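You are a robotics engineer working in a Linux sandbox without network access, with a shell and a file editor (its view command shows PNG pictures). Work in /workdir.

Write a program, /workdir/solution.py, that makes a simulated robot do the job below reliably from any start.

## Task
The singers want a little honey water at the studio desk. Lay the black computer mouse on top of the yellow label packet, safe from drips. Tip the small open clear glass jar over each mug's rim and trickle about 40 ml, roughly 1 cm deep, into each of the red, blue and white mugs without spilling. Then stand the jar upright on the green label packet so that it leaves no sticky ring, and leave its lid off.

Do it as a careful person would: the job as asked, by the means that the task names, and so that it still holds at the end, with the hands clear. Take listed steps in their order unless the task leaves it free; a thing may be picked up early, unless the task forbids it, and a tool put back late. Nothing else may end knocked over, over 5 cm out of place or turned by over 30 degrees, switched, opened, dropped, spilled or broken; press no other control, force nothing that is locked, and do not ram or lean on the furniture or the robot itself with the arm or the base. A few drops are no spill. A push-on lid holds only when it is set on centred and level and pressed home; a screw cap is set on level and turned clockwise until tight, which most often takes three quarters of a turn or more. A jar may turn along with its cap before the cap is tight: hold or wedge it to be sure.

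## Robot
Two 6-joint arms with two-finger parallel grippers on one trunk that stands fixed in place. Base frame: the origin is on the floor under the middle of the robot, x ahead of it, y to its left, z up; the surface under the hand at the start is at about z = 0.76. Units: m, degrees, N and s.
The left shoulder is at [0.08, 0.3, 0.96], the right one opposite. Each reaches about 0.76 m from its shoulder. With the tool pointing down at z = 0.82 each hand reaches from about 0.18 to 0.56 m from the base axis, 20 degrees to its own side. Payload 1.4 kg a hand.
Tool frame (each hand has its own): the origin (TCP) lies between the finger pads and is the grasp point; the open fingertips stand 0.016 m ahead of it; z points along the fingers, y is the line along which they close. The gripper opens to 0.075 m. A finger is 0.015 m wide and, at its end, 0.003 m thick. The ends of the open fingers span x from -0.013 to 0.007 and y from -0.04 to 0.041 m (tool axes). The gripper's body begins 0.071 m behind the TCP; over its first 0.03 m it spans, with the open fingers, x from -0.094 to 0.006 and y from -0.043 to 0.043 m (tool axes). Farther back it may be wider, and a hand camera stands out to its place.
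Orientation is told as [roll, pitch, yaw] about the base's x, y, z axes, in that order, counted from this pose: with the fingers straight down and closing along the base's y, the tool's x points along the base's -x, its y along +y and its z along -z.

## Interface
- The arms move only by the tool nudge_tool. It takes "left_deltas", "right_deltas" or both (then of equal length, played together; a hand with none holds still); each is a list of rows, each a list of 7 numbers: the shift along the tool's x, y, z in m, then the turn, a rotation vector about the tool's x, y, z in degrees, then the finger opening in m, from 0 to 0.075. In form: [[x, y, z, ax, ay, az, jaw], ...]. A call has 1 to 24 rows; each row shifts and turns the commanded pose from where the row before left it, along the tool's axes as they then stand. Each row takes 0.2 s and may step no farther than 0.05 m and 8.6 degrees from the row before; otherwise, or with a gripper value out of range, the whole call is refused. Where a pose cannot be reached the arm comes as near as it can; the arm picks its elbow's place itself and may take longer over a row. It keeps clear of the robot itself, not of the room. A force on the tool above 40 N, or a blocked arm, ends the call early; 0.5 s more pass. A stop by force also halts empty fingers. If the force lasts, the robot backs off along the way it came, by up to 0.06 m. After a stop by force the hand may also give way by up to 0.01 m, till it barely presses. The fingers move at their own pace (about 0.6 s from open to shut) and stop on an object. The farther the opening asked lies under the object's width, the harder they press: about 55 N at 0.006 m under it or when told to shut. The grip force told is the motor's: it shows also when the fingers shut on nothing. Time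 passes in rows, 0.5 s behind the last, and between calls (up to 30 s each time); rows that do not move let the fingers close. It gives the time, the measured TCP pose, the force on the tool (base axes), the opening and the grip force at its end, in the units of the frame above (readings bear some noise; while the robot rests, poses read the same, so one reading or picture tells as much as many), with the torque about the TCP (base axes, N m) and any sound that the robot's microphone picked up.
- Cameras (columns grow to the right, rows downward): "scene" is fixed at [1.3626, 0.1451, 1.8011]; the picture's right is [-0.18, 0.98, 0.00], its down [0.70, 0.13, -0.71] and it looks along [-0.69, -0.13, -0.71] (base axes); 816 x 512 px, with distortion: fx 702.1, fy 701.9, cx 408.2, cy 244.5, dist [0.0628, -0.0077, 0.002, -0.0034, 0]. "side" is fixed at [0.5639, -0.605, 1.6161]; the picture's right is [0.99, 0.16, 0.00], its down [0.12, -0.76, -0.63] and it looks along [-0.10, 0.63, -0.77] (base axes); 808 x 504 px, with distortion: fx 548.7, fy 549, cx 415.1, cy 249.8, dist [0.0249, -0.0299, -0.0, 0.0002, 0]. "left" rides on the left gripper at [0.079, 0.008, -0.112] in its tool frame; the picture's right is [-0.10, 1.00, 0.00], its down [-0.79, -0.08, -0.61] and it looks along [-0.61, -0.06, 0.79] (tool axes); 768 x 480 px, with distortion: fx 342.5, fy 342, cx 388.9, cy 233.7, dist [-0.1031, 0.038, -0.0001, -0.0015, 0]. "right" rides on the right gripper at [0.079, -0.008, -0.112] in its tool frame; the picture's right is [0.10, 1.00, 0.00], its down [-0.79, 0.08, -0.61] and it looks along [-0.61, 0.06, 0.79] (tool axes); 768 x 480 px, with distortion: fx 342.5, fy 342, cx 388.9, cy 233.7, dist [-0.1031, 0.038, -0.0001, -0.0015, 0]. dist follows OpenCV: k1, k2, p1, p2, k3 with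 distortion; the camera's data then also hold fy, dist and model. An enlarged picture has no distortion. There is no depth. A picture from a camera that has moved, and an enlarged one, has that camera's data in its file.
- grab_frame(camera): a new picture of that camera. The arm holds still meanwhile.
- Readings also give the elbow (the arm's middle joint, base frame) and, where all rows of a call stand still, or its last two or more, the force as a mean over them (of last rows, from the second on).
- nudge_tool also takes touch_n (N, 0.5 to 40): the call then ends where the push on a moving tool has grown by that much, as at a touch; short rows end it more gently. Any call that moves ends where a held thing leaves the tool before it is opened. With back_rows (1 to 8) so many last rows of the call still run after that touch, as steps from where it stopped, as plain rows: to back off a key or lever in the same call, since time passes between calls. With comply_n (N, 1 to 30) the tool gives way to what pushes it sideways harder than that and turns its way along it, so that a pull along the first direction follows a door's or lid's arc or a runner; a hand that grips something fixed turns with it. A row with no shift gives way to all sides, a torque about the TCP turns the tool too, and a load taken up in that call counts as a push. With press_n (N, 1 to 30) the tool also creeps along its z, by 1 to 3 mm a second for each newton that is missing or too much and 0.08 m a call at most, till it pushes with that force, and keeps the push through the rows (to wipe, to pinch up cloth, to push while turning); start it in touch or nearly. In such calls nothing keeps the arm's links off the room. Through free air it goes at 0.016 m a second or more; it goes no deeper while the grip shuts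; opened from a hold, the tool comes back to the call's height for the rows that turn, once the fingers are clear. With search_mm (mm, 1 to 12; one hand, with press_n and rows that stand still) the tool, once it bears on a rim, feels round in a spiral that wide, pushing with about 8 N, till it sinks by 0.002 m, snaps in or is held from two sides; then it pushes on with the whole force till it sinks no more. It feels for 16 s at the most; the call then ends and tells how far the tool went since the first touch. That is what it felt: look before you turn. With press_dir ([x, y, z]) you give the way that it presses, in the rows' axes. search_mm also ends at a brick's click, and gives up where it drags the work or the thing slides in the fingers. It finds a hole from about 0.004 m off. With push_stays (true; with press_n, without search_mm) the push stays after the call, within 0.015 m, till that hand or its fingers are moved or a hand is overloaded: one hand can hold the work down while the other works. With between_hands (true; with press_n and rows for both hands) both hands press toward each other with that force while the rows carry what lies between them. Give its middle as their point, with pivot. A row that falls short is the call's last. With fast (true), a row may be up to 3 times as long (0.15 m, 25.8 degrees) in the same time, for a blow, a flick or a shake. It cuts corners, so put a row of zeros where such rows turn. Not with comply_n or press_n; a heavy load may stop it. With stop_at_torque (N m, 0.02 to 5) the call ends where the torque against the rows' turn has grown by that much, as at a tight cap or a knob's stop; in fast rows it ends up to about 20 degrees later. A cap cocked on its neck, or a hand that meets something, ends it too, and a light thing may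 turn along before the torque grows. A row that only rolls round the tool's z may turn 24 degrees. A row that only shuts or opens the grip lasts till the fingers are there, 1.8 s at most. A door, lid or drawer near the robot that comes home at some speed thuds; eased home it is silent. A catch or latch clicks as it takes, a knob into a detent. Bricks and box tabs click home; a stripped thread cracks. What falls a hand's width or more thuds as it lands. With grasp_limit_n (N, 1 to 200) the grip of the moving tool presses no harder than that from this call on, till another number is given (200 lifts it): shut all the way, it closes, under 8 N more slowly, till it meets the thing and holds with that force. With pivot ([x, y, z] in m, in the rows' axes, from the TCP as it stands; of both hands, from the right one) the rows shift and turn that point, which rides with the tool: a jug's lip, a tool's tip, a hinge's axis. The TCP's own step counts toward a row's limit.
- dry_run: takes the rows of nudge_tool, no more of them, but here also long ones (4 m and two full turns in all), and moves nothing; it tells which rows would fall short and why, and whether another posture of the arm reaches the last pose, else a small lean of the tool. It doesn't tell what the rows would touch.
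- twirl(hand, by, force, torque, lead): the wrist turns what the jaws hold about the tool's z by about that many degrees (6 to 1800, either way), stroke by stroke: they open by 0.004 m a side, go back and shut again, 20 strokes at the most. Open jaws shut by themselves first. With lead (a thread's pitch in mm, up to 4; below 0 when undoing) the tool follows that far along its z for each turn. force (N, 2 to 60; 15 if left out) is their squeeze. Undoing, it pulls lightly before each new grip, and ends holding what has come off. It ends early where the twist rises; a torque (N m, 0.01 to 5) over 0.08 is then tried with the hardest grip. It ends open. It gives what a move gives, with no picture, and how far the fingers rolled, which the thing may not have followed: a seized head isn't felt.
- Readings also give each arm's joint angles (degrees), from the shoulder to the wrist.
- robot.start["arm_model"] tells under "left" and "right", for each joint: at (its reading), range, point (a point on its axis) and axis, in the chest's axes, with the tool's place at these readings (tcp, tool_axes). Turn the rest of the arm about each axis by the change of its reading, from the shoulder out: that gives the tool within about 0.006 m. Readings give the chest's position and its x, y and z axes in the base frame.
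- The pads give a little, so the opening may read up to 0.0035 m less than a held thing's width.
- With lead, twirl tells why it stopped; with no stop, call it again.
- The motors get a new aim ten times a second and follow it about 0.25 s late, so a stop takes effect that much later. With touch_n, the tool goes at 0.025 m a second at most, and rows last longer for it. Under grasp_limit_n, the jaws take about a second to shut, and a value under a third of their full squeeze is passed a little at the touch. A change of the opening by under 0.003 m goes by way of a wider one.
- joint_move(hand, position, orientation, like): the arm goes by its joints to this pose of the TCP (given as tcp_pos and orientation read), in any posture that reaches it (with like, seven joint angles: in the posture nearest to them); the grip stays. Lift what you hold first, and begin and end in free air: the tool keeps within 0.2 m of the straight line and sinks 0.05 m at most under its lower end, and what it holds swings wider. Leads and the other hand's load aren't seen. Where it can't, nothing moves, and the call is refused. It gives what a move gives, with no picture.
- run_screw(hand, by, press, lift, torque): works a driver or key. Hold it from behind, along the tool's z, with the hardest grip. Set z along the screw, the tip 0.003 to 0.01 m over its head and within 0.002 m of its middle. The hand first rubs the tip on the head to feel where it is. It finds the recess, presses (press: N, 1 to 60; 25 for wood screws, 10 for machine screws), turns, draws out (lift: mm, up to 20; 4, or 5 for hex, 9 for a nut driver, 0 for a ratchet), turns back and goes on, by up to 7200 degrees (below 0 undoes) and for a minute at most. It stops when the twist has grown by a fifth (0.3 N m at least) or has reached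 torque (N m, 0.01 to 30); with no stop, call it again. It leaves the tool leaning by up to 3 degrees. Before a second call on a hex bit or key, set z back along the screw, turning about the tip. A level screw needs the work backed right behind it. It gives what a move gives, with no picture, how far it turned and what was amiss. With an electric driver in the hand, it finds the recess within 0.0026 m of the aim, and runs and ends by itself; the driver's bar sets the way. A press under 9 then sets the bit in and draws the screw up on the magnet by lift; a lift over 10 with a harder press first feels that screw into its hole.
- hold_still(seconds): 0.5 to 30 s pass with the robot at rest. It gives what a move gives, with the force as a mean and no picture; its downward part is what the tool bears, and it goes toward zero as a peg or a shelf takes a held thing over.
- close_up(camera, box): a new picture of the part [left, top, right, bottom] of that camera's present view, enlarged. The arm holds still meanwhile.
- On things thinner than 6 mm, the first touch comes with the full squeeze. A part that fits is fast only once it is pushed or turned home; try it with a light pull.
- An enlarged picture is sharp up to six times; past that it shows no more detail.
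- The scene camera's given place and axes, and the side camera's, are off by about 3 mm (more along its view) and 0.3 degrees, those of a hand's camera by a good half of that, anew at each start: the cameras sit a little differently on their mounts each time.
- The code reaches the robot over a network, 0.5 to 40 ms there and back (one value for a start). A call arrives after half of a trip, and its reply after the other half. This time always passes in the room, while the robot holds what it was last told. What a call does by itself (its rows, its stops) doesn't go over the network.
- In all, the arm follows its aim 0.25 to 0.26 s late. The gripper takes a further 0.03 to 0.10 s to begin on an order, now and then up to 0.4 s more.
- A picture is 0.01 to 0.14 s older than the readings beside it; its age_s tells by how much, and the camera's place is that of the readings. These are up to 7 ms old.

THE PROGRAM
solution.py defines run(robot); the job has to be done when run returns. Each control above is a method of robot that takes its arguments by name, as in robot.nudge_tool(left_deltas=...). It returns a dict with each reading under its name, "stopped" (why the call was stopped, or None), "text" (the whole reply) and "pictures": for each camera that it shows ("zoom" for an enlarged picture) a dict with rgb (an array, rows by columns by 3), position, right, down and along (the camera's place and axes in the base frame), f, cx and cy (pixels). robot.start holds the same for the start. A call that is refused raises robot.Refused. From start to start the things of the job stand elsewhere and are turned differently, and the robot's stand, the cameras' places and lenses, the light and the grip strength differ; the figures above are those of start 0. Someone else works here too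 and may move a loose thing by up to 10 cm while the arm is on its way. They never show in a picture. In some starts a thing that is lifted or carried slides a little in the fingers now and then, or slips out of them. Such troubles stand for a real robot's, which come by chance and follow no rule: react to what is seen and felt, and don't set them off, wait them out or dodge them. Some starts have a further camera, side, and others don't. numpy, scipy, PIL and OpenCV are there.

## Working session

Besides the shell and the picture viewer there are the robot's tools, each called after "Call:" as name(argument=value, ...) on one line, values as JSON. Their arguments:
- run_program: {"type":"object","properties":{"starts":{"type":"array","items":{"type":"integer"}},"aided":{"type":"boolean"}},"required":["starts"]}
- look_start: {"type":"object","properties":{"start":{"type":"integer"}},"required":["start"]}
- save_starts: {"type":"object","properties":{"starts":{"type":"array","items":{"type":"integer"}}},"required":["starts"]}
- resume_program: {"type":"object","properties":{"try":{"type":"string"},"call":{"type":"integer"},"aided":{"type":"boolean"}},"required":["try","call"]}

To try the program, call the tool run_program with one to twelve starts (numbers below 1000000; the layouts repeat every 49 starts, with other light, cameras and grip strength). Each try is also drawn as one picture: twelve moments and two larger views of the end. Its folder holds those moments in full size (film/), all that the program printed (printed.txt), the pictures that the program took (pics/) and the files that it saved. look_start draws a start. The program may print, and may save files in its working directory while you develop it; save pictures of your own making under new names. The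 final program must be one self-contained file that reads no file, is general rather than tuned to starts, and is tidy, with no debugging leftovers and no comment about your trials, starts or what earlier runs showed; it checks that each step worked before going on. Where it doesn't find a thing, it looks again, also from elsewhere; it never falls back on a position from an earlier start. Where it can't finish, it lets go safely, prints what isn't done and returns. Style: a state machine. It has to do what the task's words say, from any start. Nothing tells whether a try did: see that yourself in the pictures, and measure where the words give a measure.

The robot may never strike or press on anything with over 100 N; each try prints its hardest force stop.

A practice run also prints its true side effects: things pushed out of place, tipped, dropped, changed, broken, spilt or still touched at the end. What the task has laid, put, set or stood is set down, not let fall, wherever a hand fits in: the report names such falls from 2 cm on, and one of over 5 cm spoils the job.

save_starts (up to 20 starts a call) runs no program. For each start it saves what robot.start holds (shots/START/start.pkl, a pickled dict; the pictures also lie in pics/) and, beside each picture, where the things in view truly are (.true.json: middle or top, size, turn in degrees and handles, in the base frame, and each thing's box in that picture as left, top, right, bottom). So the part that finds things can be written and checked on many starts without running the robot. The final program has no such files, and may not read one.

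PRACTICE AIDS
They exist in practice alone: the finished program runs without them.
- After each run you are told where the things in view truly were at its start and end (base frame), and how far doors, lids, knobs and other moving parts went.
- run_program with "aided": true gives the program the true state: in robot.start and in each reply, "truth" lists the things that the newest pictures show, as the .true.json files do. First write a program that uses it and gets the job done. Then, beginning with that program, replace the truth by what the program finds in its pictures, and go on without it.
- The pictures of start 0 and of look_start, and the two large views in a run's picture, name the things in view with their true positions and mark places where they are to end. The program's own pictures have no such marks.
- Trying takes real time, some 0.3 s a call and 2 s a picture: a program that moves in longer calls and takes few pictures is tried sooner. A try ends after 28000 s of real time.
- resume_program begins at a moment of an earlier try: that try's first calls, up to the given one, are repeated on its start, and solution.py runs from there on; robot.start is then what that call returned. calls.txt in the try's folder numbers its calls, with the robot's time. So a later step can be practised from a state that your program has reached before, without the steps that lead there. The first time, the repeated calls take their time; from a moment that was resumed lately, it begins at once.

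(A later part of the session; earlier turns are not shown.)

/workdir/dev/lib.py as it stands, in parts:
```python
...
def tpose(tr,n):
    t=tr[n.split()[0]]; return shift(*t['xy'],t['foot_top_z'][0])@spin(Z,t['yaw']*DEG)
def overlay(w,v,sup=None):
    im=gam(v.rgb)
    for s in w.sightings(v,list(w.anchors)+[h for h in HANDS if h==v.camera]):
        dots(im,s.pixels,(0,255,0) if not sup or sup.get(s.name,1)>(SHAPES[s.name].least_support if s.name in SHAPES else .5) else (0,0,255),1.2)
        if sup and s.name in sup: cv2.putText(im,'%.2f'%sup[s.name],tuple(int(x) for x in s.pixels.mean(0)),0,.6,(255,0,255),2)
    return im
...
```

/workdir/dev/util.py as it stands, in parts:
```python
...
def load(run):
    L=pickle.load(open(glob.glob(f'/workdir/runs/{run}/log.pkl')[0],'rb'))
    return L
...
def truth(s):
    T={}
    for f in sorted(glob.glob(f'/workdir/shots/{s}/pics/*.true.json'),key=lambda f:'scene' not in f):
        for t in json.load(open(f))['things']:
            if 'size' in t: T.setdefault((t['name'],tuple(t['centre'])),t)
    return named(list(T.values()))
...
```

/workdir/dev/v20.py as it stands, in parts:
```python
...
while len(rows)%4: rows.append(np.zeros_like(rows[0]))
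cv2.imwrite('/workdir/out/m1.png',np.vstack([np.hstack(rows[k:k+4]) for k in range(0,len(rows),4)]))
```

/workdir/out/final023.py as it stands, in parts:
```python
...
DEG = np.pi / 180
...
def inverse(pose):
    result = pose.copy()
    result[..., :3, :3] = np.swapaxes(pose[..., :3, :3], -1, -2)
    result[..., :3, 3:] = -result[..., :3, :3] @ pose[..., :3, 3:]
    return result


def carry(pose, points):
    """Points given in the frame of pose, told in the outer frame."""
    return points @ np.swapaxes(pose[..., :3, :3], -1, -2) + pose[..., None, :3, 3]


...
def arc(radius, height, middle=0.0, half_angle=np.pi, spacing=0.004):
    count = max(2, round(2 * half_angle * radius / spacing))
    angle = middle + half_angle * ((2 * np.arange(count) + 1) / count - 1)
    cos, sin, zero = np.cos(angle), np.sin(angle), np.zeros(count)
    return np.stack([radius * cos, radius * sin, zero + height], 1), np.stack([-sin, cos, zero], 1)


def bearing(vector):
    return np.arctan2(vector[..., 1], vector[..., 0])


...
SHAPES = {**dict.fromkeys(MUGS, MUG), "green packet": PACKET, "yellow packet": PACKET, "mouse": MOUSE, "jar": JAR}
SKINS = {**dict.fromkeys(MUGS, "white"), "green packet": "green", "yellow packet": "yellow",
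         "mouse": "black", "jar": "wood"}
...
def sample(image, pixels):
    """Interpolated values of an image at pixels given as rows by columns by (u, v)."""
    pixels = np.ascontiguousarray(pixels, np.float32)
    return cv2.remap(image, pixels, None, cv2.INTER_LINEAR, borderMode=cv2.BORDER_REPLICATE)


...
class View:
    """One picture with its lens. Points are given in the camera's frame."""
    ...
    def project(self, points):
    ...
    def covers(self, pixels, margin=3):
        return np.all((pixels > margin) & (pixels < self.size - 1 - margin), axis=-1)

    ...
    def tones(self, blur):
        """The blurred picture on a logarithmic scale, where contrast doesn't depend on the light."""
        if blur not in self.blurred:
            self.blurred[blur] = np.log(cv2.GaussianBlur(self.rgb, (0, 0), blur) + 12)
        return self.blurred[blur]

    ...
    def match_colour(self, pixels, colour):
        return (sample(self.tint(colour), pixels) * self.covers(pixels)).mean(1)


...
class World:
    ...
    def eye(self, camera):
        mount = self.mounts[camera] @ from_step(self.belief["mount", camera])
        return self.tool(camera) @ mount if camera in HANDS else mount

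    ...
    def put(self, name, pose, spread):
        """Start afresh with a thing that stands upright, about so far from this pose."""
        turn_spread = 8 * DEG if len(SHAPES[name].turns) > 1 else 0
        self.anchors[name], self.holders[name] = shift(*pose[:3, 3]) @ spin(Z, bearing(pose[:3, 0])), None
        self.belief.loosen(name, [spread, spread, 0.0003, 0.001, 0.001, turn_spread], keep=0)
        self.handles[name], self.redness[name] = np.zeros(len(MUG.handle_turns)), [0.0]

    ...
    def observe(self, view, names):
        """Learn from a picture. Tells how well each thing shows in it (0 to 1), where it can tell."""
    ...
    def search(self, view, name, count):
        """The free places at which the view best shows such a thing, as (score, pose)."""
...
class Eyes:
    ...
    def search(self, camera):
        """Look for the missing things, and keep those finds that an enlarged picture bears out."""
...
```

```bash
cd /workdir && cat src/_head.py && sed -n 1,140p src/b_shapes.py && cat dev/lib.py && ls shots
```

```text
"""Lays the mouse on the yellow packet, pours honey water into three mugs, stands the jar on the green packet.

A Kalman filter fits outline models of the things to the pictures of all cameras, and so learns both
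where the things are and how far the arms truly are from their readings. A planner picks grips and
pouring poses with room to spare, and a state machine (Job) carries the steps out and checks them.
"""
from collections import namedtuple
from enum import Enum, auto

import cv2
import numpy as np
from scipy.linalg import block_diag
from scipy.spatial import KDTree
from scipy.spatial.transform import Rotation

X, Y, Z = 0, 1, 2
DEG = np.pi / 180
HANDS = ("left", "right")
DESK_Z = 0.76

# The job.
SERVING_ORDER = ("red", "blue", "white")
PORTION = 40.0  # ml
LEAST_PORTION = 30.0
NEWTON_PER_ML = 0.0098
GOALS = {"mouse": "yellow packet", "jar": "green packet"}
MOST_SETBACKS = 9

# Standard deviations of what the readings and the cameras' data get wrong.
FIXED_MOUNT_ERROR = np.array([0.003, 0.003, 0.006, 0.3 * DEG, 0.3 * DEG, 0.3 * DEG])
HAND_MOUNT_ERROR = np.array([0.0015, 0.0015, 0.002, 0.17 * DEG, 0.17 * DEG, 0.17 * DEG])
ARM_ERRORS = {"offset": np.full(6, 2.2 * DEG), "play": np.full(6, 0.7 * DEG),
              "flex": np.array([0.2, 0.2, 0.2, 0.6, 0.6, 0.6]) * DEG}  # flex: for each N m of load
PLAY_TRAVEL = 30 * DEG  # the joints' play is new after so much travel

# The arms.
OPEN = 0.075
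LEAST_HOLD = 0.03  # fingers that are closer than this are empty
FRICTION = np.array([0.17, 0.55, 0.38, 0.37, 0.25, 0.23]) * DEG  # by so much a moving joint trails at least
LOAD_FRICTION = 0.15 * DEG  # and by so much more for each N m of load
STIFFNESS = np.array([80.0, 80.0, 80.0, 10.0, 10.0, 10.0])  # of the joints, N m a radian
LEAST_ELBOW = 20 * DEG  # a straighter arm sways
BEND = np.array([0, -0.49, 1, -0.51, 0, 0])  # bends the elbow so that the tool only draws in
LINK_BALLS = [np.array([(x, 0, 0, 0.05) for x in (0.07, 0.135, 0.2, 0.264)]),
              np.array([(0.06, 0, 0.045, 0.045), (0.11, 0, 0.035, 0.04), (0.16, 0, 0.022, 0.04),
                        (0.21, 0, 0.01, 0.04), (0.252, 0, 0, 0.048)]),
              np.array([(0.035, 0, 0.05, 0.04), (0.074, 0, 0.06, 0.044)])]
IN_GRIP = np.array([1, 0, 1, 0, 1, 0])  # the shifts and turns, in tool axes, that the jaws leave a thing

# The ways of the hands.
CRUISE_Z = DESK_Z + 0.127  # hands and loads travel above this height
BACK = 0.045  # an open hand comes and goes along its fingers for this far
NEAR_ENOUGH = np.array([0.004, 0.002, 0.004, 2 * DEG, 2 * DEG, 2 * DEG])  # in tool axes
PARKED = 50 * DEG  # outward swing of an arm that is out of the way
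LOOKOUTS = np.array([50, -10, 85, 20, -25]) * DEG  # outward swings from which the desk is searched

# A thin stream creeps down the outside of the glass, so a portion is started and cut off briskly:
# the jar is tipped beyond the angle at which it would hold what is to stay in it, for a set time.
OVERSHOOT = 5.9 * DEG
POISE = 5 * DEG  # before that, the jar waits so far short of running over
TIPPING = (0.25, 0.55, 0.8, 0.97, 1, 1)  # share of the way from there, row by row
RIGHTING = np.array([7, 15, 23, 30, 35, 38]) * DEG
RIM_GAP = 0.015  # between the rims and the lowest point of jar and hand


# ----------------------------------------------------------------------------------------------
# The things. Each has its origin in the middle of its underside. An outline is a pair of arrays:
# the points at which an eye sees edges, and the directions of those edges.
# ----------------------------------------------------------------------------------------------

def join(*outlines):
    return tuple(np.vstack(part) for part in zip(*outlines))


def line(start, end, spacing=0.004):
    start, end = np.array(start, float), np.array(end, float)
    count = max(1, round(np.linalg.norm(end - start) / spacing))
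    share = (np.arange(count)[:, None] + 0.5) / count
    return start + (end - start) * share, np.tile(unit(end - start), (count, 1))


def arc(radius, height, middle=0.0, half_angle=np.pi, spacing=0.004):
    count = max(2, round(2 * half_angle * radius / spacing))
    angle = middle + half_angle * ((2 * np.arange(count) + 1) / count - 1)
    cos, sin, zero = np.cos(angle), np.sin(angle), np.zeros(count)
    return np.stack([radius * cos, radius * sin, zero + height], 1), np.stack([-sin, cos, zero], 1)


def bearing(vector):
    return np.arctan2(vector[..., 1], vector[..., 0])


def flanks(eye, lower, upper):
    """Both side edges of a cone between two rings, each given as (radius, height)."""
    (r0, z0), (r1, z1) = lower, upper
    radius_at_eye = r0 + (r1 - r0) * (eye[2] - z0) / (z1 - z0)
    half_angle = np.arccos(np.clip(radius_at_eye / max(np.hypot(*eye[:2]), 1e-6), -1, 1))
    return join(*[line([r0 * np.cos(a), r0 * np.sin(a), z0], [r1 * np.cos(a), r1 * np.sin(a), z1])
                  for a in (bearing(eye) - half_angle, bearing(eye) + half_angle)])


def tube_edge(eye, outline, radius):
    """One edge of a round tube that runs along an outline; the radius's sign picks the side."""
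    points, tangents = outline
    return points + radius * unit(np.cross(tangents, eye - points)), tangents


def prism_distance(aside, height, bottom, top):
    """Distance from an upright prism, given the distance from its ground plan."""
    above = np.maximum(height - top, bottom - height)
    return np.hypot(np.maximum(aside, 0), np.maximum(above, 0)) + np.minimum(np.maximum(aside, above), 0)


def box_distance(points, low, high):
    outside = np.maximum(points - np.asarray(high), np.asarray(low) - points)
    return np.linalg.norm(np.maximum(outside, 0), axis=-1) + np.minimum(outside.max(axis=-1), 0)


class Mug:
    radius, height = 0.039, 0.095
    turns, least_tint, tint_weight, least_support = [0.0], 0.3, 0.3, 0.6
    handle_turns = spin(Z, np.arange(0, 360, 8) * DEG)
    handle = [(0.046, 0, 0.0785), (0.053, 0, 0.0805), (0.061, 0, 0.077), (0.068, 0, 0.068), (0.0715, 0, 0.057),
              (0.071, 0, 0.046), (0.066, 0, 0.035), (0.059, 0, 0.025), (0.05, 0, 0.019), (0.044, 0, 0.017)]

    def outline(self, eye):
        near = bearing(eye)
        return join(flanks(eye, (self.radius, 0.008), (self.radius, 0.088)),
                    arc(self.radius, 0.003, near, 1.3),
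                    tube_edge(eye, arc(0.038, 0.0935, near + np.pi, 1.7), 0.0016),
                    tube_edge(eye, arc(0.038, 0.0935, near, 1.5), -0.0016))

    def handle_outline(self, eye):
        core = join(*[line(a, b) for a, b in zip(self.handle, self.handle[1:])])
        points, tangents = join(tube_edge(eye, core, 0.0055), tube_edge(eye, core, -0.0055))
        probes = points[:, None] + unit(eye - points)[:, None] * np.arange(0, 0.15, 0.005)[:, None]
        shown = ((np.hypot(probes[..., 0], probes[..., 1]) > self.radius) | (probes[..., 2] > self.height)).all(1)
        return points[shown], tangents[shown]

    def skin(self, eye):
        """Points of the mouth, through which every mug shows its white inside."""
        return np.vstack([arc(radius, self.height, spacing=0.012)[0] for radius in (0.014, 0.03)])

    def glaze(self, eye):
        """Points of the outside: the rim's bead, and the wall."""
        wall = [arc(self.radius, z, bearing(eye), 1.1, 0.012)[0] for z in np.linspace(0.012, 0.088, 6)]
        return np.vstack([arc(0.0396, 0.0935, bearing(eye), 1.4, 0.003)[0], *wall])

    def far_wall(self, eye):
        """Rows of points, from the bottom up, on the part of the inside that a portion wets."""
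        return np.array([arc(0.0358, z, bearing(-eye), 0.35, 0.0008)[0] for z in np.arange(0.006, 0.026, 0.0005)])

    def distance(self, points):
        body = prism_distance(np.hypot(points[..., 0], points[..., 1]) - 0.04, points[..., 2], 0, self.height)
        loop = np.hypot(points[..., 0] - 0.044, np.maximum(np.abs(points[..., 2] - 0.052) - 0.004, 0)) - 0.033
        return np.minimum(body, prism_distance(loop, points[..., 1], -0.007, 0.007))


class Packet:
    half, height = np.array([0.055, 0.035]), 0.02
    turns, least_tint, tint_weight, least_support = np.arange(0, 360, 6) * DEG, 0.15, 0.5, 0.76

    def outline(self, eye):
        corners = self.half * [(1, 1), (-1, 1), (-1, -1), (1, -1)]
        facing = [eye[0] > self.half[0], eye[1] > self.half[1], -eye[0] > self.half[0], -eye[1] > self.half[1]]
        parts = [line([-0.052, y, self.height], [0.052, y, self.height]) for y in (-0.0203, 0.0067)]
        for k in range(4):
            spacing = 0.008 if facing[k] else 0.004
            parts.append(line([*corners[k - 1], self.height], [*corners[k], self.height], spacing))
            if facing[k]:
                parts.append(line([*corners[k - 1], 0], [*corners[k], 0], 0.008))
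            if facing[k] != facing[k - 3]:
                parts.append(line([*corners[k], 0], [*corners[k], self.height]))
        return join(*parts)

    def skin(self, eye):
        return np.vstack([line([-0.053, y, self.height], [0.053, y, self.height], 0.009)[0]
                          for y in (-0.031, -0.025, 0.031)])

    def distance(self, points):
        return box_distance(points, [*-self.half, 0], [*self.half, self.height])


class Mouse:
    width, height = 0.065, 0.035
    weight, balance = 0.9, 0.014
    touch = 0.005  # it holds only at its very foot, so the fingertips aim this far under the desk's top
    turns, least_tint, tint_weight, least_support = np.arange(0, 180, 12) * DEG, 0.6, 0.3, 0.7
    rings = [(0.0335, 0.0508, 0.001), (0.0322, 0.0509, 0.0165), (0.0269, 0.0412, 0.027), (0.013, 0.023, 0.0338)]

    def __init__(self):
        circle = arc(1.0, 0, spacing=0.13)[0][:, :2]
        plan = np.sign(circle) * np.abs(circle) ** 0.77
        self.vertices = np.vstack([np.c_[plan * (a, b), np.full(len(plan), z)] for a, b, z in self.rings])
        self.balls = np.c_[self.vertices[::3], np.zeros(len(self.vertices[::3]))]

    def outline(self, eye):
        across = unit(np.cross(eye, [0.1, 0.2, 1]))
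        rays = self.vertices - eye
        flat = rays @ np.stack([across, np.cross(unit(eye), across)], 1) / (rays @ unit(eye))[:, None]
        hull = cv2.convexHull(np.float32(1000 * flat), returnPoints=False).ravel()
        loop = np.r_[hull, hull[0]]
        way = np.r_[0, np.cumsum(np.linalg.norm(np.diff(flat[loop], axis=0), axis=1))]
        marks = np.stack([np.interp(np.linspace(0, way[-1], 73), way, axis) for axis in self.vertices[loop].T], 1)
        return (marks[1:] + marks[:-1]) / 2, unit(np.diff(marks, axis=0))
import sys,os,time
os.environ['OPENBLAS_NUM_THREADS']='1'
sys.path.insert(0,'/workdir/dev')
from util import *; from montage import montage
for _f in sorted(glob.glob('/workdir/src/*.py')): exec(compile(open(_f).read(),_f,'exec'))
np.set_printoptions(precision=2,suppress=True,linewidth=190)
def tpose(tr,n):
    t=tr[n.split()[0]]; return shift(*t['xy'],t['foot_top_z'][0])@spin(Z,t['yaw']*DEG)
def overlay(w,v,sup=None):
    im=gam(v.rgb)
    for s in w.sightings(v,list(w.anchors)+[h for h in HANDS if h==v.camera]):
        dots(im,s.pixels,(0,255,0) if not sup or sup.get(s.name,1)>(SHAPES[s.name].least_support if s.name in SHAPES else .5) else (0,0,255),1.2)
        if sup and s.name in sup: cv2.putText(im,'%.2f'%sup[s.name],tuple(int(x) for x in s.pixels.mean(0)),0,.6,(255,0,255),2)
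    return im
def world_at(L,i):
    st=dict(L[0][2]); st['pictures']={c:dec(p) for c,p in st['pictures'].items()}; w=World(st)
    import copy
    d=copy.deepcopy(L[i][2]['w']); b=d.pop('belief'); w.__dict__.update(d); w.belief.__dict__.update(b); return w
0
1
10
11
12
13
14
15
16
17
18
19
2
20
21
22
23
24
25
26
27
28
29
3
30
31
32
33
34
35
36
37
38
39
4
40
41
42
43
44
45
46
47
49
5
50
6
61
62
7
8
9
```

```bash
cd /workdir && sed -n 140,246p src/b_shapes.py && cat dev/util.py && ls runs/023_start40/pics | head -80 && cat runs/023_start40/pics/008_scene.json
```

```text
        return (marks[1:] + marks[:-1]) / 2, unit(np.diff(marks, axis=0))

    def skin(self, eye):
        rim = self.outline(eye)[0][::4]
        return np.vstack([rim.mean(0) + share * (rim - rim.mean(0)) for share in (0.55, 0.85)])

    def distance(self, points):
        aside = np.hypot(points[..., 0], np.maximum(np.abs(points[..., 1]) - 0.016, 0)) - 0.033
        slope = 0.75 * aside + 0.66 * (points[..., 2] - 0.018)
        return np.maximum(prism_distance(aside, points[..., 2], 0, self.height), slope)


class Jar:
    radius, height = 0.035, 0.096
    width, lip_radius, highest_grip, neck = 0.07, 0.026, 0.0625, 0.088
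    weight, balance, touch = 1.67, 0.037, 0.0
    turns, least_tint, tint_weight, least_support = [0.0], 0.0, 0.1, 0.58
    inside = [(0.0323, 0.005), (0.0323, 0.065), (0.0245, 0.08), (0.0245, 0.096)]
    full_level = 0.0545

    def __init__(self):
        rings = [(0.035, 0.002), (0.035, 0.024), (0.035, 0.046), (0.035, 0.066), (0.029, 0.082), (0.028, 0.095)]
        points = np.vstack([arc(radius, z, spacing=0.018)[0] for radius, z in rings])
        self.balls = np.c_[points, np.zeros(len(points))]
        self.full = 1e6 * np.pi * self.inside[0][0] ** 2 * (self.full_level - self.inside[0][1])
        self.tilts = np.arange(30, 100) * DEG
        self.capacities = np.array([self.capacity(tilt) for tilt in self.tilts])

    def capacity(self, tilt):
        """The millilitres that stay in the tilted jar."""
        radii, heights = np.transpose(self.inside)
        z = np.linspace(heights[0], heights[-1], 200)
        radius = np.interp(z, heights, radii)
        wet = np.clip(((heights[-1] - z) / np.tan(tilt) - radii[-1]) / radius, -1, 1)
        return 1e6 * np.ptp(z) * np.mean(radius ** 2 * (np.arccos(-wet) + wet * np.sqrt(1 - wet ** 2)))

    def brim_tilt(self, content):
        """The tilt at which so many millilitres reach the lip."""
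        return np.interp(-content, -self.capacities, self.tilts)

    def outline(self, eye):
        near = bearing(eye)
        return join(flanks(eye, (self.radius, 0.007), (self.radius, 0.063)),
                    flanks(eye, (0.0342, 0.067), (0.028, 0.079)),
                    flanks(eye, (0.027, 0.083), (0.0272, 0.095)),
                    arc(0.034, 0.0035, near, 1.3),
                    tube_edge(eye, arc(0.0255, 0.0945, near + np.pi, 1.6), 0.0013),
                    arc(0.0255, 0.0955, near, 1.3),
                    arc(0.0283, 0.0812, near, 1.5))

    def skin(self, eye):
        return np.vstack([arc(self.radius, z, bearing(eye), 1.1, 0.015)[0] for z in (0.015, 0.03, 0.045, 0.06)])

    def distance(self, points):
        radius = np.hypot(points[..., 0], points[..., 1])
        return np.minimum(prism_distance(radius - self.radius, points[..., 2], 0, 0.072),
                          prism_distance(radius - 0.029, points[..., 2], 0, self.height))


class Gripper:
    """The hand in the tool frame. A finger's y is counted outward from its pad."""
    pad_edge = np.array([(0.0052, 0, 0.0144), (-0.0038, 0, 0.0145), (-0.0192, 0, -0.0027), (-0.0342, 0, -0.0272)])
    back_edge = np.array([(0.0043, 0.0038, 0.0177), (0.0043, 0.0081, -0.007), (0.0043, 0.0111, -0.0152),
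                          (0.0043, 0.0252, -0.0481)])
    ribs = [[(0.006, 0.002, 0.016), (0.006, 0.008, -0.009), (0.006, 0.026, -0.05), (0.006, 0.026, -0.072)],
            [(-0.005, 0.002, 0.016), (-0.02, 0.003, -0.003), (-0.05, 0.013, -0.045), (-0.09, 0.026, -0.06)],
            [(0.006, 0, 0.004), (0.006, 0, -0.06)], [(-0.02, 0.026, -0.064), (-0.09, 0.026, -0.072)]]
    body = [*[(x, y, -0.075, 0.014) for x in (-0.082, -0.056, -0.03, -0.006) for y in (-0.034, -0.011, 0.011, 0.034)],
            (-0.044, 0, -0.105, 0.034), (-0.044, 0, -0.135, 0.034), (-0.044, 0, -0.166, 0.036),
            (0.0, 0, -0.128, 0.012), (0.022, 0, -0.128, 0.012), (0.044, 0, -0.128, 0.012),
            (0.064, 0, -0.126, 0.014), (0.086, -0.008, -0.121, 0.021), (0.086, 0.008, -0.121, 0.021)]

    @staticmethod
    def both_sides(points, opening):
        return [(np.asarray(points) + [0, opening / 2, 0]) * [1, side, 1] for side in (-1, 1)]

    def outline(self, opening):
        edges = self.both_sides(self.pad_edge, opening) + self.both_sides(self.back_edge, opening)
        return join(*[line(a, b, 0.003) for edge in edges for a, b in zip(edge, edge[1:])])

    def crests(self, opening):
        """Points along the fingers' edges that lie nearest to the mouth of a held jar."""
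        ribs = self.both_sides(self.ribs[1], opening)
        return join(*[line(a, b) for rib in ribs for a, b in zip(rib, rib[1:])])[0]

    def pieces(self, opening):
        """Convex pieces that together block the hand camera's view."""
        root = [(-0.07, 0, -0.07), (0.006, 0, -0.07), (0.006, 0.028, -0.068), (-0.09, 0.028, -0.08)]
        plate = np.stack(grid([-0.09, 0.006], [-0.05, 0.05], [-0.12, -0.062]), 1)
        return [*self.both_sides([*self.pad_edge[:3], *self.back_edge[:2]], opening),
                *self.both_sides([*self.pad_edge[2:], *self.back_edge[1:], *root], opening), plate]

    def balls(self, opening):
        """Balls (x, y, z, radius) that stand for the hand when clearances are worked out."""
        finger = [np.linspace(a, b, 1 + int(np.linalg.norm(np.subtract(a, b)) / 0.02), endpoint=False)
                  for rib in self.ribs for a, b in zip(rib, rib[1:] + rib[-1:])]
        points = np.vstack(self.both_sides(np.vstack(finger), opening))
        return np.vstack([np.c_[points, np.zeros(len(points))], self.body])


MUG, PACKET, MOUSE, JAR, GRIPPER = Mug(), Packet(), Mouse(), Jar(), Gripper()
MUGS = ["first mug", "second mug", "third mug"]
SHAPES = {**dict.fromkeys(MUGS, MUG), "green packet": PACKET, "yellow packet": PACKET, "mouse": MOUSE, "jar": JAR}
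SKINS = {**dict.fromkeys(MUGS, "white"), "green packet": "green", "yellow packet": "yellow",
         "mouse": "black", "jar": "wood"}


import pickle,cv2,numpy as np,glob,json
def load(run):
    L=pickle.load(open(glob.glob(f'/workdir/runs/{run}/log.pkl')[0],'rb'))
    return L
def dec(p):
    p=dict(p); p['rgb']=cv2.imdecode(p['jpg'],1)[...,::-1].copy(); return p
def pic(L,i): return dec(list(L[i][2]['pictures'].values())[0])
def gam(rgb,g=.6): return np.ascontiguousarray((255*(rgb[...,::-1]/255.)**g).astype(np.uint8))
def poly(im,uv,col=(0,255,0),closed=True):
    uv=np.asarray(uv); 
    if np.all(np.isfinite(uv)) and np.abs(uv).max()<1e5: cv2.polylines(im,[np.round(uv*16).astype(np.int32)],closed,col,1,cv2.LINE_AA,4)
def dots(im,uv,col=(0,255,0),r=1):
    for u in uv:
        if np.all(np.isfinite(u)) and np.abs(u).max()<1e4: cv2.circle(im,(int(round(u[0]*16)),int(round(u[1]*16))),int(r*16),col,-1,cv2.LINE_AA,4)
def truth(s):
    T={}
    for f in sorted(glob.glob(f'/workdir/shots/{s}/pics/*.true.json'),key=lambda f:'scene' not in f):
        for t in json.load(open(f))['things']:
            if 'size' in t: T.setdefault((t['name'],tuple(t['centre'])),t)
    return named(list(T.values()))
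def named(T):
    g=lambda n:[t for t in T if t['name']==n]
    o={'mouse':g('computer mouse')[0],'jar':g('honey jar')[0]}
    o.update(zip(['yellow','green'],g('label packet'))); o.update(zip(['red','blue','white'],g('mug')))
    if g('lid'): o['lid']=g('lid')[0]
    for k,t in o.items():
        c=np.array(t['centre'][:2]); a=np.radians(t['yaw'])
        if k in('red','blue','white'): c=c-0.019*np.array([np.cos(a),np.sin(a)])
        t['xy']=c
    return o
000_left.json
000_left.png
000_right.json
000_right.png
000_scene.json
000_scene.png
000_side.json
000_side.png
005_left.json
005_left.png
007_right.json
007_right.png
008_scene.json
008_scene.png
009_zoom.json
009_zoom.png
010_zoom.json
010_zoom.png
011_zoom.json
011_zoom.png
012_zoom.json
012_zoom.png
013_zoom.json
013_zoom.png
014_zoom.json
014_zoom.png
016_zoom.json
016_zoom.png
017_zoom.json
017_zoom.png
018_zoom.json
018_zoom.png
019_zoom.json
019_zoom.png
021_zoom.json
021_zoom.png
022_zoom.json
022_zoom.png
023_zoom.json
023_zoom.png
024_side.json
024_side.png
025_zoom.json
025_zoom.png
026_zoom.json
026_zoom.png
027_zoom.json
027_zoom.png
028_zoom.json
028_zoom.png
030_left.json
030_left.png
031_zoom.json
031_zoom.png
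032_zoom.json
032_zoom.png
033_zoom.json
033_zoom.png
034_right.json
034_right.png
035_zoom.json
035_zoom.png
036_zoom.json
036_zoom.png
037_zoom.json
037_zoom.png
040_left.json
040_left.png
043_right.json
043_right.png
044_scene.json
044_scene.png
045_zoom.json
045_zoom.png
046_zoom.json
046_zoom.png
047_zoom.json
047_zoom.png
048_side.json
048_side.png
{"position": [0.7921, -1.4278, 1.7586], "right": [0.983, 0.1838, 0.0], "down": [0.0947, -0.5061, -0.8573], "along": [-0.1576, 0.8427, -0.5149], "f": 702.1, "cx": 408.2, "cy": 244.5, "fy": 701.9, "dist": [0.0628, -0.0077, 0.002, -0.0034, 0], "model": "radial", "age_s": 0.115}
```

```bash
cd /workdir && cat > dev/t40.py <<'E'
from lib import *
# at the true place of each thing: filter values and scores, in each fixed camera
K=dict(zip(SHAPES,['red','blue','white','green','yellow','mouse','jar']))
rows=[]
for s in sorted(map(int,os.listdir('shots'))):
    st=pickle.load(open(f'shots/{s}/start.pkl','rb')); tr=truth(s)
    w=World(st)
    for cam in w.fixed:
        v=w.lenses[cam]; undo=inverse(w.eye(cam))
        for n,k in K.items():
            shape=SHAPES[n]; P=tpose(tr,k); 
            if not v.covers(v.project(carry(undo@P,np.array([[0,0,shape.height/2]]))))[0]: continue
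            px=lambda pts: v.project(carry(undo@P,pts))[None]
            tinted=v.match_colour(px(arc(0.025,0.9*shape.height,spacing=0.012)[0]),SKINS[n])[0]
            desk=v.match_colour(px(arc(0.085,0,spacing=0.035)[0]),'wood')[0]
            t=sample(v.tones(.7),px(arc(0.025,0.9*shape.height,spacing=0.012)[0]))[0]
            m=np.median(t,0)
            rows.append((s,cam,k,tinted,desk,m[0]-m[1],m[1]-m[2],m[1]))
pickle.dump(rows,open('out/rows.pkl','wb'))
for k in K.values():
    R=[r for r in rows if r[2]==k]
    print(k,'low tint',[(r[0],r[1][:2],round(float(r[3]),2),tuple(round(float(x),2) for x in r[5:])) for r in sorted(R,key=lambda r:r[3])[:6]])
    print(k,'low desk',[(r[0],r[1][:2],round(float(r[4]),2)) for r in sorted(R,key=lambda r:r[4])[:8]])
E
python3 dev/t40.py
```

```text
red low tint [(40, 'si', 0.07, (0.31, 0.19, 4.13)), (24, 'si', 0.17, (0.3, 0.08, 3.04)), (40, 'sc', 0.18, (0.28, 0.15, 4.61)), (15, 'si', 0.24, (0.29, 0.14, 4.16)), (42, 'si', 0.25, (0.26, 0.15, 4.51)), (41, 'si', 0.28, (0.24, 0.17, 4.37))]
red low desk [(12, 'sc', 0.16), (7, 'si', 0.28), (24, 'si', 0.38), (23, 'si', 0.39), (50, 'si', 0.4), (14, 'si', 0.4), (30, 'si', 0.4), (11, 'si', 0.4)]
blue low tint [(45, 'si', 0.4, (-0.17, -0.23, 4.89)), (49, 'si', 0.42, (0.23, 0.07, 3.33)), (9, 'si', 0.6, (-0.15, -0.4, 4.32)), (32, 'si', 0.63, (-0.03, 0.0, 4.47)), (42, 'si', 0.67, (0.09, -0.02, 3.62)), (29, 'sc', 0.7, (0.03, -0.09, 4.65))]
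blue low desk [(38, 'si', 0.19), (35, 'si', 0.24), (9, 'si', 0.31), (61, 'si', 0.33), (17, 'sc', 0.33), (49, 'si', 0.36), (0, 'si', 0.37), (12, 'si', 0.38)]
white low tint [(38, 'si', 0.0, (-0.01, 0.01, 2.82)), (0, 'si', 0.01, (0.0, 0.01, 2.85)), (21, 'si', 0.02, (0.17, 0.04, 2.86)), (43, 'si', 0.25, (0.17, 0.14, 3.01)), (49, 'sc', 0.26, (0.06, -0.05, 3.27)), (49, 'si', 0.28, (0.08, 0.05, 3.18))]
white low desk [(38, 'si', 0.02), (11, 'si', 0.2), (12, 'si', 0.3), (13, 'si', 0.32), (43, 'si', 0.34), (17, 'sc', 0.37), (37, 'si', 0.39), (45, 'si', 0.4)]
green low tint [(7, 'si', 0.0, (0.27, 0.2, 3.48)), (42, 'si', 0.0, (0.26, -0.04, 3.26)), (9, 'si', 0.09, (-0.05, 0.14, 5.28)), (11, 'si', 0.15, (-0.16, 0.11, 4.91)), (21, 'si', 0.18, (-0.25, 0.26, 5.24)), (4, 'si', 0.23, (0.02, 0.05, 5.19))]
green low desk [(38, 'si', 0.04), (11, 'si', 0.4), (12, 'sc', 0.43), (42, 'si', 0.46), (46, 'sc', 0.5), (7, 'si', 0.55), (24, 'si', 0.56), (21, 'si', 0.58)]
yellow low tint [(30, 'si', 0.0, (0.04, -0.05, 3.89)), (32, 'si', 0.06, (0.04, 0.27, 5.44)), (21, 'si', 0.07, (0.04, 0.21, 5.49)), (42, 'si', 0.09, (0.01, 0.26, 5.52)), (24, 'si', 0.22, (0.02, 0.38, 5.5)), (40, 'sc', 0.29, (0.06, 0.61, 5.26))]
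yellow low desk [(30, 'si', 0.13), (38, 'si', 0.3), (37, 'si', 0.34), (12, 'sc', 0.46), (39, 'si', 0.46), (17, 'si', 0.47), (22, 'sc', 0.47), (33, 'si', 0.47)]
mouse low tint [(17, 'si', 0.0, (0.01, 0.02, 5.44)), (32, 'si', 0.19, (0.13, 0.23, 5.38)), (7, 'si', 0.23, (0.23, 0.5, 4.23)), (40, 'sc', 0.24, (0.1, 0.02, 5.09)), (9, 'si', 0.27, (0.02, 0.06, 4.73)), (37, 'si', 0.31, (0.17, 0.25, 3.79))]
mouse low desk [(17, 'si', 0.0), (24, 'si', 0.4), (42, 'si', 0.47), (24, 'sc', 0.5), (21, 'si', 0.53), (8, 'si', 0.55), (12, 'sc', 0.59), (20, 'sc', 0.59)]
jar low tint [(11, 'si', 0.0, (-0.05, -0.07, 5.07)), (8, 'si', 0.03, (0.14, -0.08, 3.48)), (45, 'si', 0.15, (0.12, 0.09, 4.48)), (44, 'sc', 0.18, (0.15, 0.14, 3.84)), (50, 'sc', 0.19, (0.05, 0.04, 3.88)), (24, 'si', 0.22, (0.23, 0.14, 3.09))]
jar low desk [(38, 'si', 0.14), (49, 'si', 0.39), (43, 'si', 0.4), (17, 'sc', 0.42), (11, 'si', 0.44), (39, 'si', 0.44), (30, 'si', 0.46), (45, 'si', 0.52)]
```

View /workdir/runs/023_start40/pics/008_scene.png

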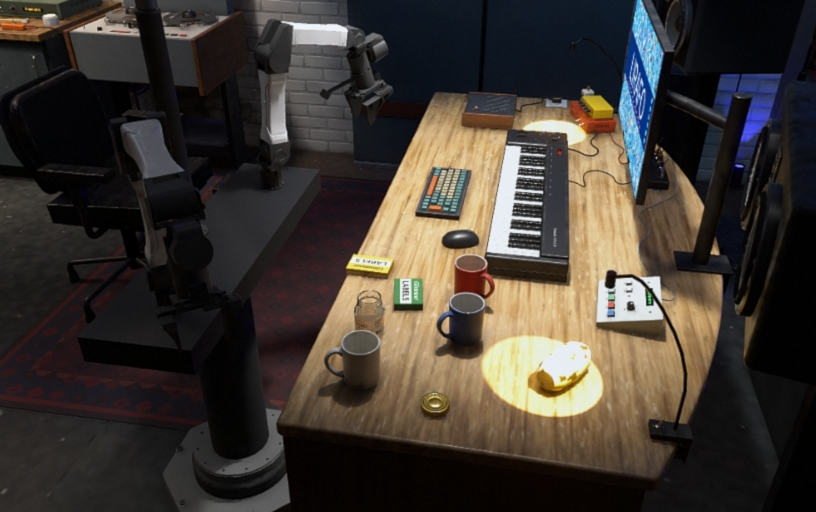

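```bash
cd /workdir && python3 - <<'E'
import pickle,numpy as np
np.set_printoptions(precision=2,suppress=True,linewidth=190)
R=pickle.load(open('out/rows.pkl','rb'))
for k in ['red','blue','white','mouse','jar']:
    A=np.array([r[5:] for r in R if r[2]==k])
    print(k,len(A)); print(np.percentile(A,[0,2,10,50,90,98,100],axis=0).T)
E
cat dev/t2.py; cat dev/ed.py
```

```text
red 104
[[-0.05 -0.02  0.01  0.12  0.26  0.36  0.98]
 [-0.06 -0.05  0.01  0.07  0.14  0.17  0.19]
 [ 3.04  4.06  4.11  4.57  5.02  5.14  5.33]]
blue 104
[[-0.17 -0.12 -0.03  0.02  0.06  0.12  0.23]
 [-0.4  -0.15 -0.06  0.    0.05  0.08  0.08]
 [ 3.33  3.85  4.05  4.59  4.95  5.07  5.08]]
white 103
[[-0.1  -0.05 -0.03  0.    0.07  0.17  0.18]
 [-0.23 -0.15 -0.08  0.    0.07  0.12  0.14]
 [ 2.82  2.86  3.79  4.29  4.82  5.02  5.19]]
mouse 104
[[-0.11 -0.07 -0.05  0.01  0.11  0.17  0.23]
 [-0.14 -0.13 -0.09 -0.02  0.09  0.25  0.5 ]
 [ 3.04  3.23  3.77  4.07  4.63  5.08  5.44]]
jar 104
[[-0.05  0.03  0.1   0.17  0.24  0.27  0.29]
 [-0.08  0.04  0.13  0.26  0.37  0.41  0.44]
 [ 3.09  3.8   3.94  4.38  4.83  5.07  5.32]]
from lib import *
bad=[]; R={}
for s in sorted(map(int,os.listdir('shots')))[int(sys.argv[1])::2]:
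    st=pickle.load(open(f'shots/{s}/start.pkl','rb')); tr=truth(s); w=World(st)
    for n in SHAPES: w.put(n,tpose(tr,n),[1e-3]*6)
    for cam in('scene','side'):
        v=w.lenses[cam]; sh={x.name:x.share for x in w.sightings(v,list(SHAPES))}
        for names in (MUGS,['green packet'],['yellow packet'],['mouse'],['jar']):
            t=time.time(); c=w.search(v,SHAPES[names[0]],SKINS[names[0]],count=8); t=time.time()-t
            for n in names:
                d=[np.linalg.norm((p-w.pose(n))[:2,3]) for _,p in c]; k=int(np.argmin(d)) if d else 0
                ok=d and d[k]<.035
                R.setdefault(n,[]).append((t,c[k][0] if ok else 0,c[len(names)][0] if len(c)>len(names) else 0,d[k]*1000 if ok else 0))
                if not ok or k>=len(names): print(s,cam,n,'share %.2f'%sh.get(n,0),'rank',k if ok else None,'px/mm %.2f'%(v.focal[0]/np.linalg.norm((w.eye(cam)-w.pose(n))[:3,3])/1000),np.array([x[0] for x in c[:5]]))
for n,a in R.items(): print(n,*np.percentile(a,[10,50,90],axis=0).T)
def sub(f,a,b,c=1):
    f='/workdir/'+f; s=open(f).read(); assert a in s,(f,a); open(f,'w').write(s.replace(a,b,c))
def span(f,a,z,b):
    f='/workdir/'+f; s=open(f).read(); i=s.index(a); j=s.index(z,i) if z else len(s); open(f,'w').write(s[:i]+b+s[j:])
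```

```bash
cd /workdir && cat > dev/t41.py <<'E'
from lib import *
from PIL import Image
def lp(run,name):
    p=json.load(open(f'runs/{run}/pics/{name}.json')); p['rgb']=np.array(Image.open(f'runs/{run}/pics/{name}.png').convert('RGB')); return p
st=pickle.load(open('shots/40/start.pkl','rb')); tr=truth(40)
w=World(st)
v=View('scene',lp('023_start40','008_scene'))
t=time.time()
F=w.search(v,'yellow packet',3); print(time.time()-t)
print(tr['yellow']['xy'],tr['yellow']['yaw'])
for sc,p in F: print(sc,p[:2,3],bearing(p[:3,0])/DEG)
ims=[]
for z in ['014_zoom','016_zoom','017_zoom']:
    vz=View('scene',lp('023_start40',z))
    for pose in (F[0][1],tpose(tr,'yellow')):
        w=World(st); w.put('yellow packet',pose,.015)
        sup=w.observe(vz,['yellow packet']); print(z,sup)
        ims.append(cv2.resize(overlay(w,vz,sup),(600,400)))
cv2.imwrite('out/m1.png',np.vstack([np.hstack(ims[i:i+2]) for i in (0,2,4)]))
E
python3 dev/t41.py
```

```text
2.8413853645324707
[0.41 0.06] 178.0
0.6121664438377836 [0.41 0.05] 0.0
0.5170856739665649 [0.42 0.  ] -174.0
0.3123665911415164 [ 0.88 -0.3 ] 59.99999999999999
014_zoom {}
014_zoom {}
016_zoom {'yellow packet': 0.9375}
016_zoom {}
017_zoom {'yellow packet': 0.9375}
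017_zoom {}
```

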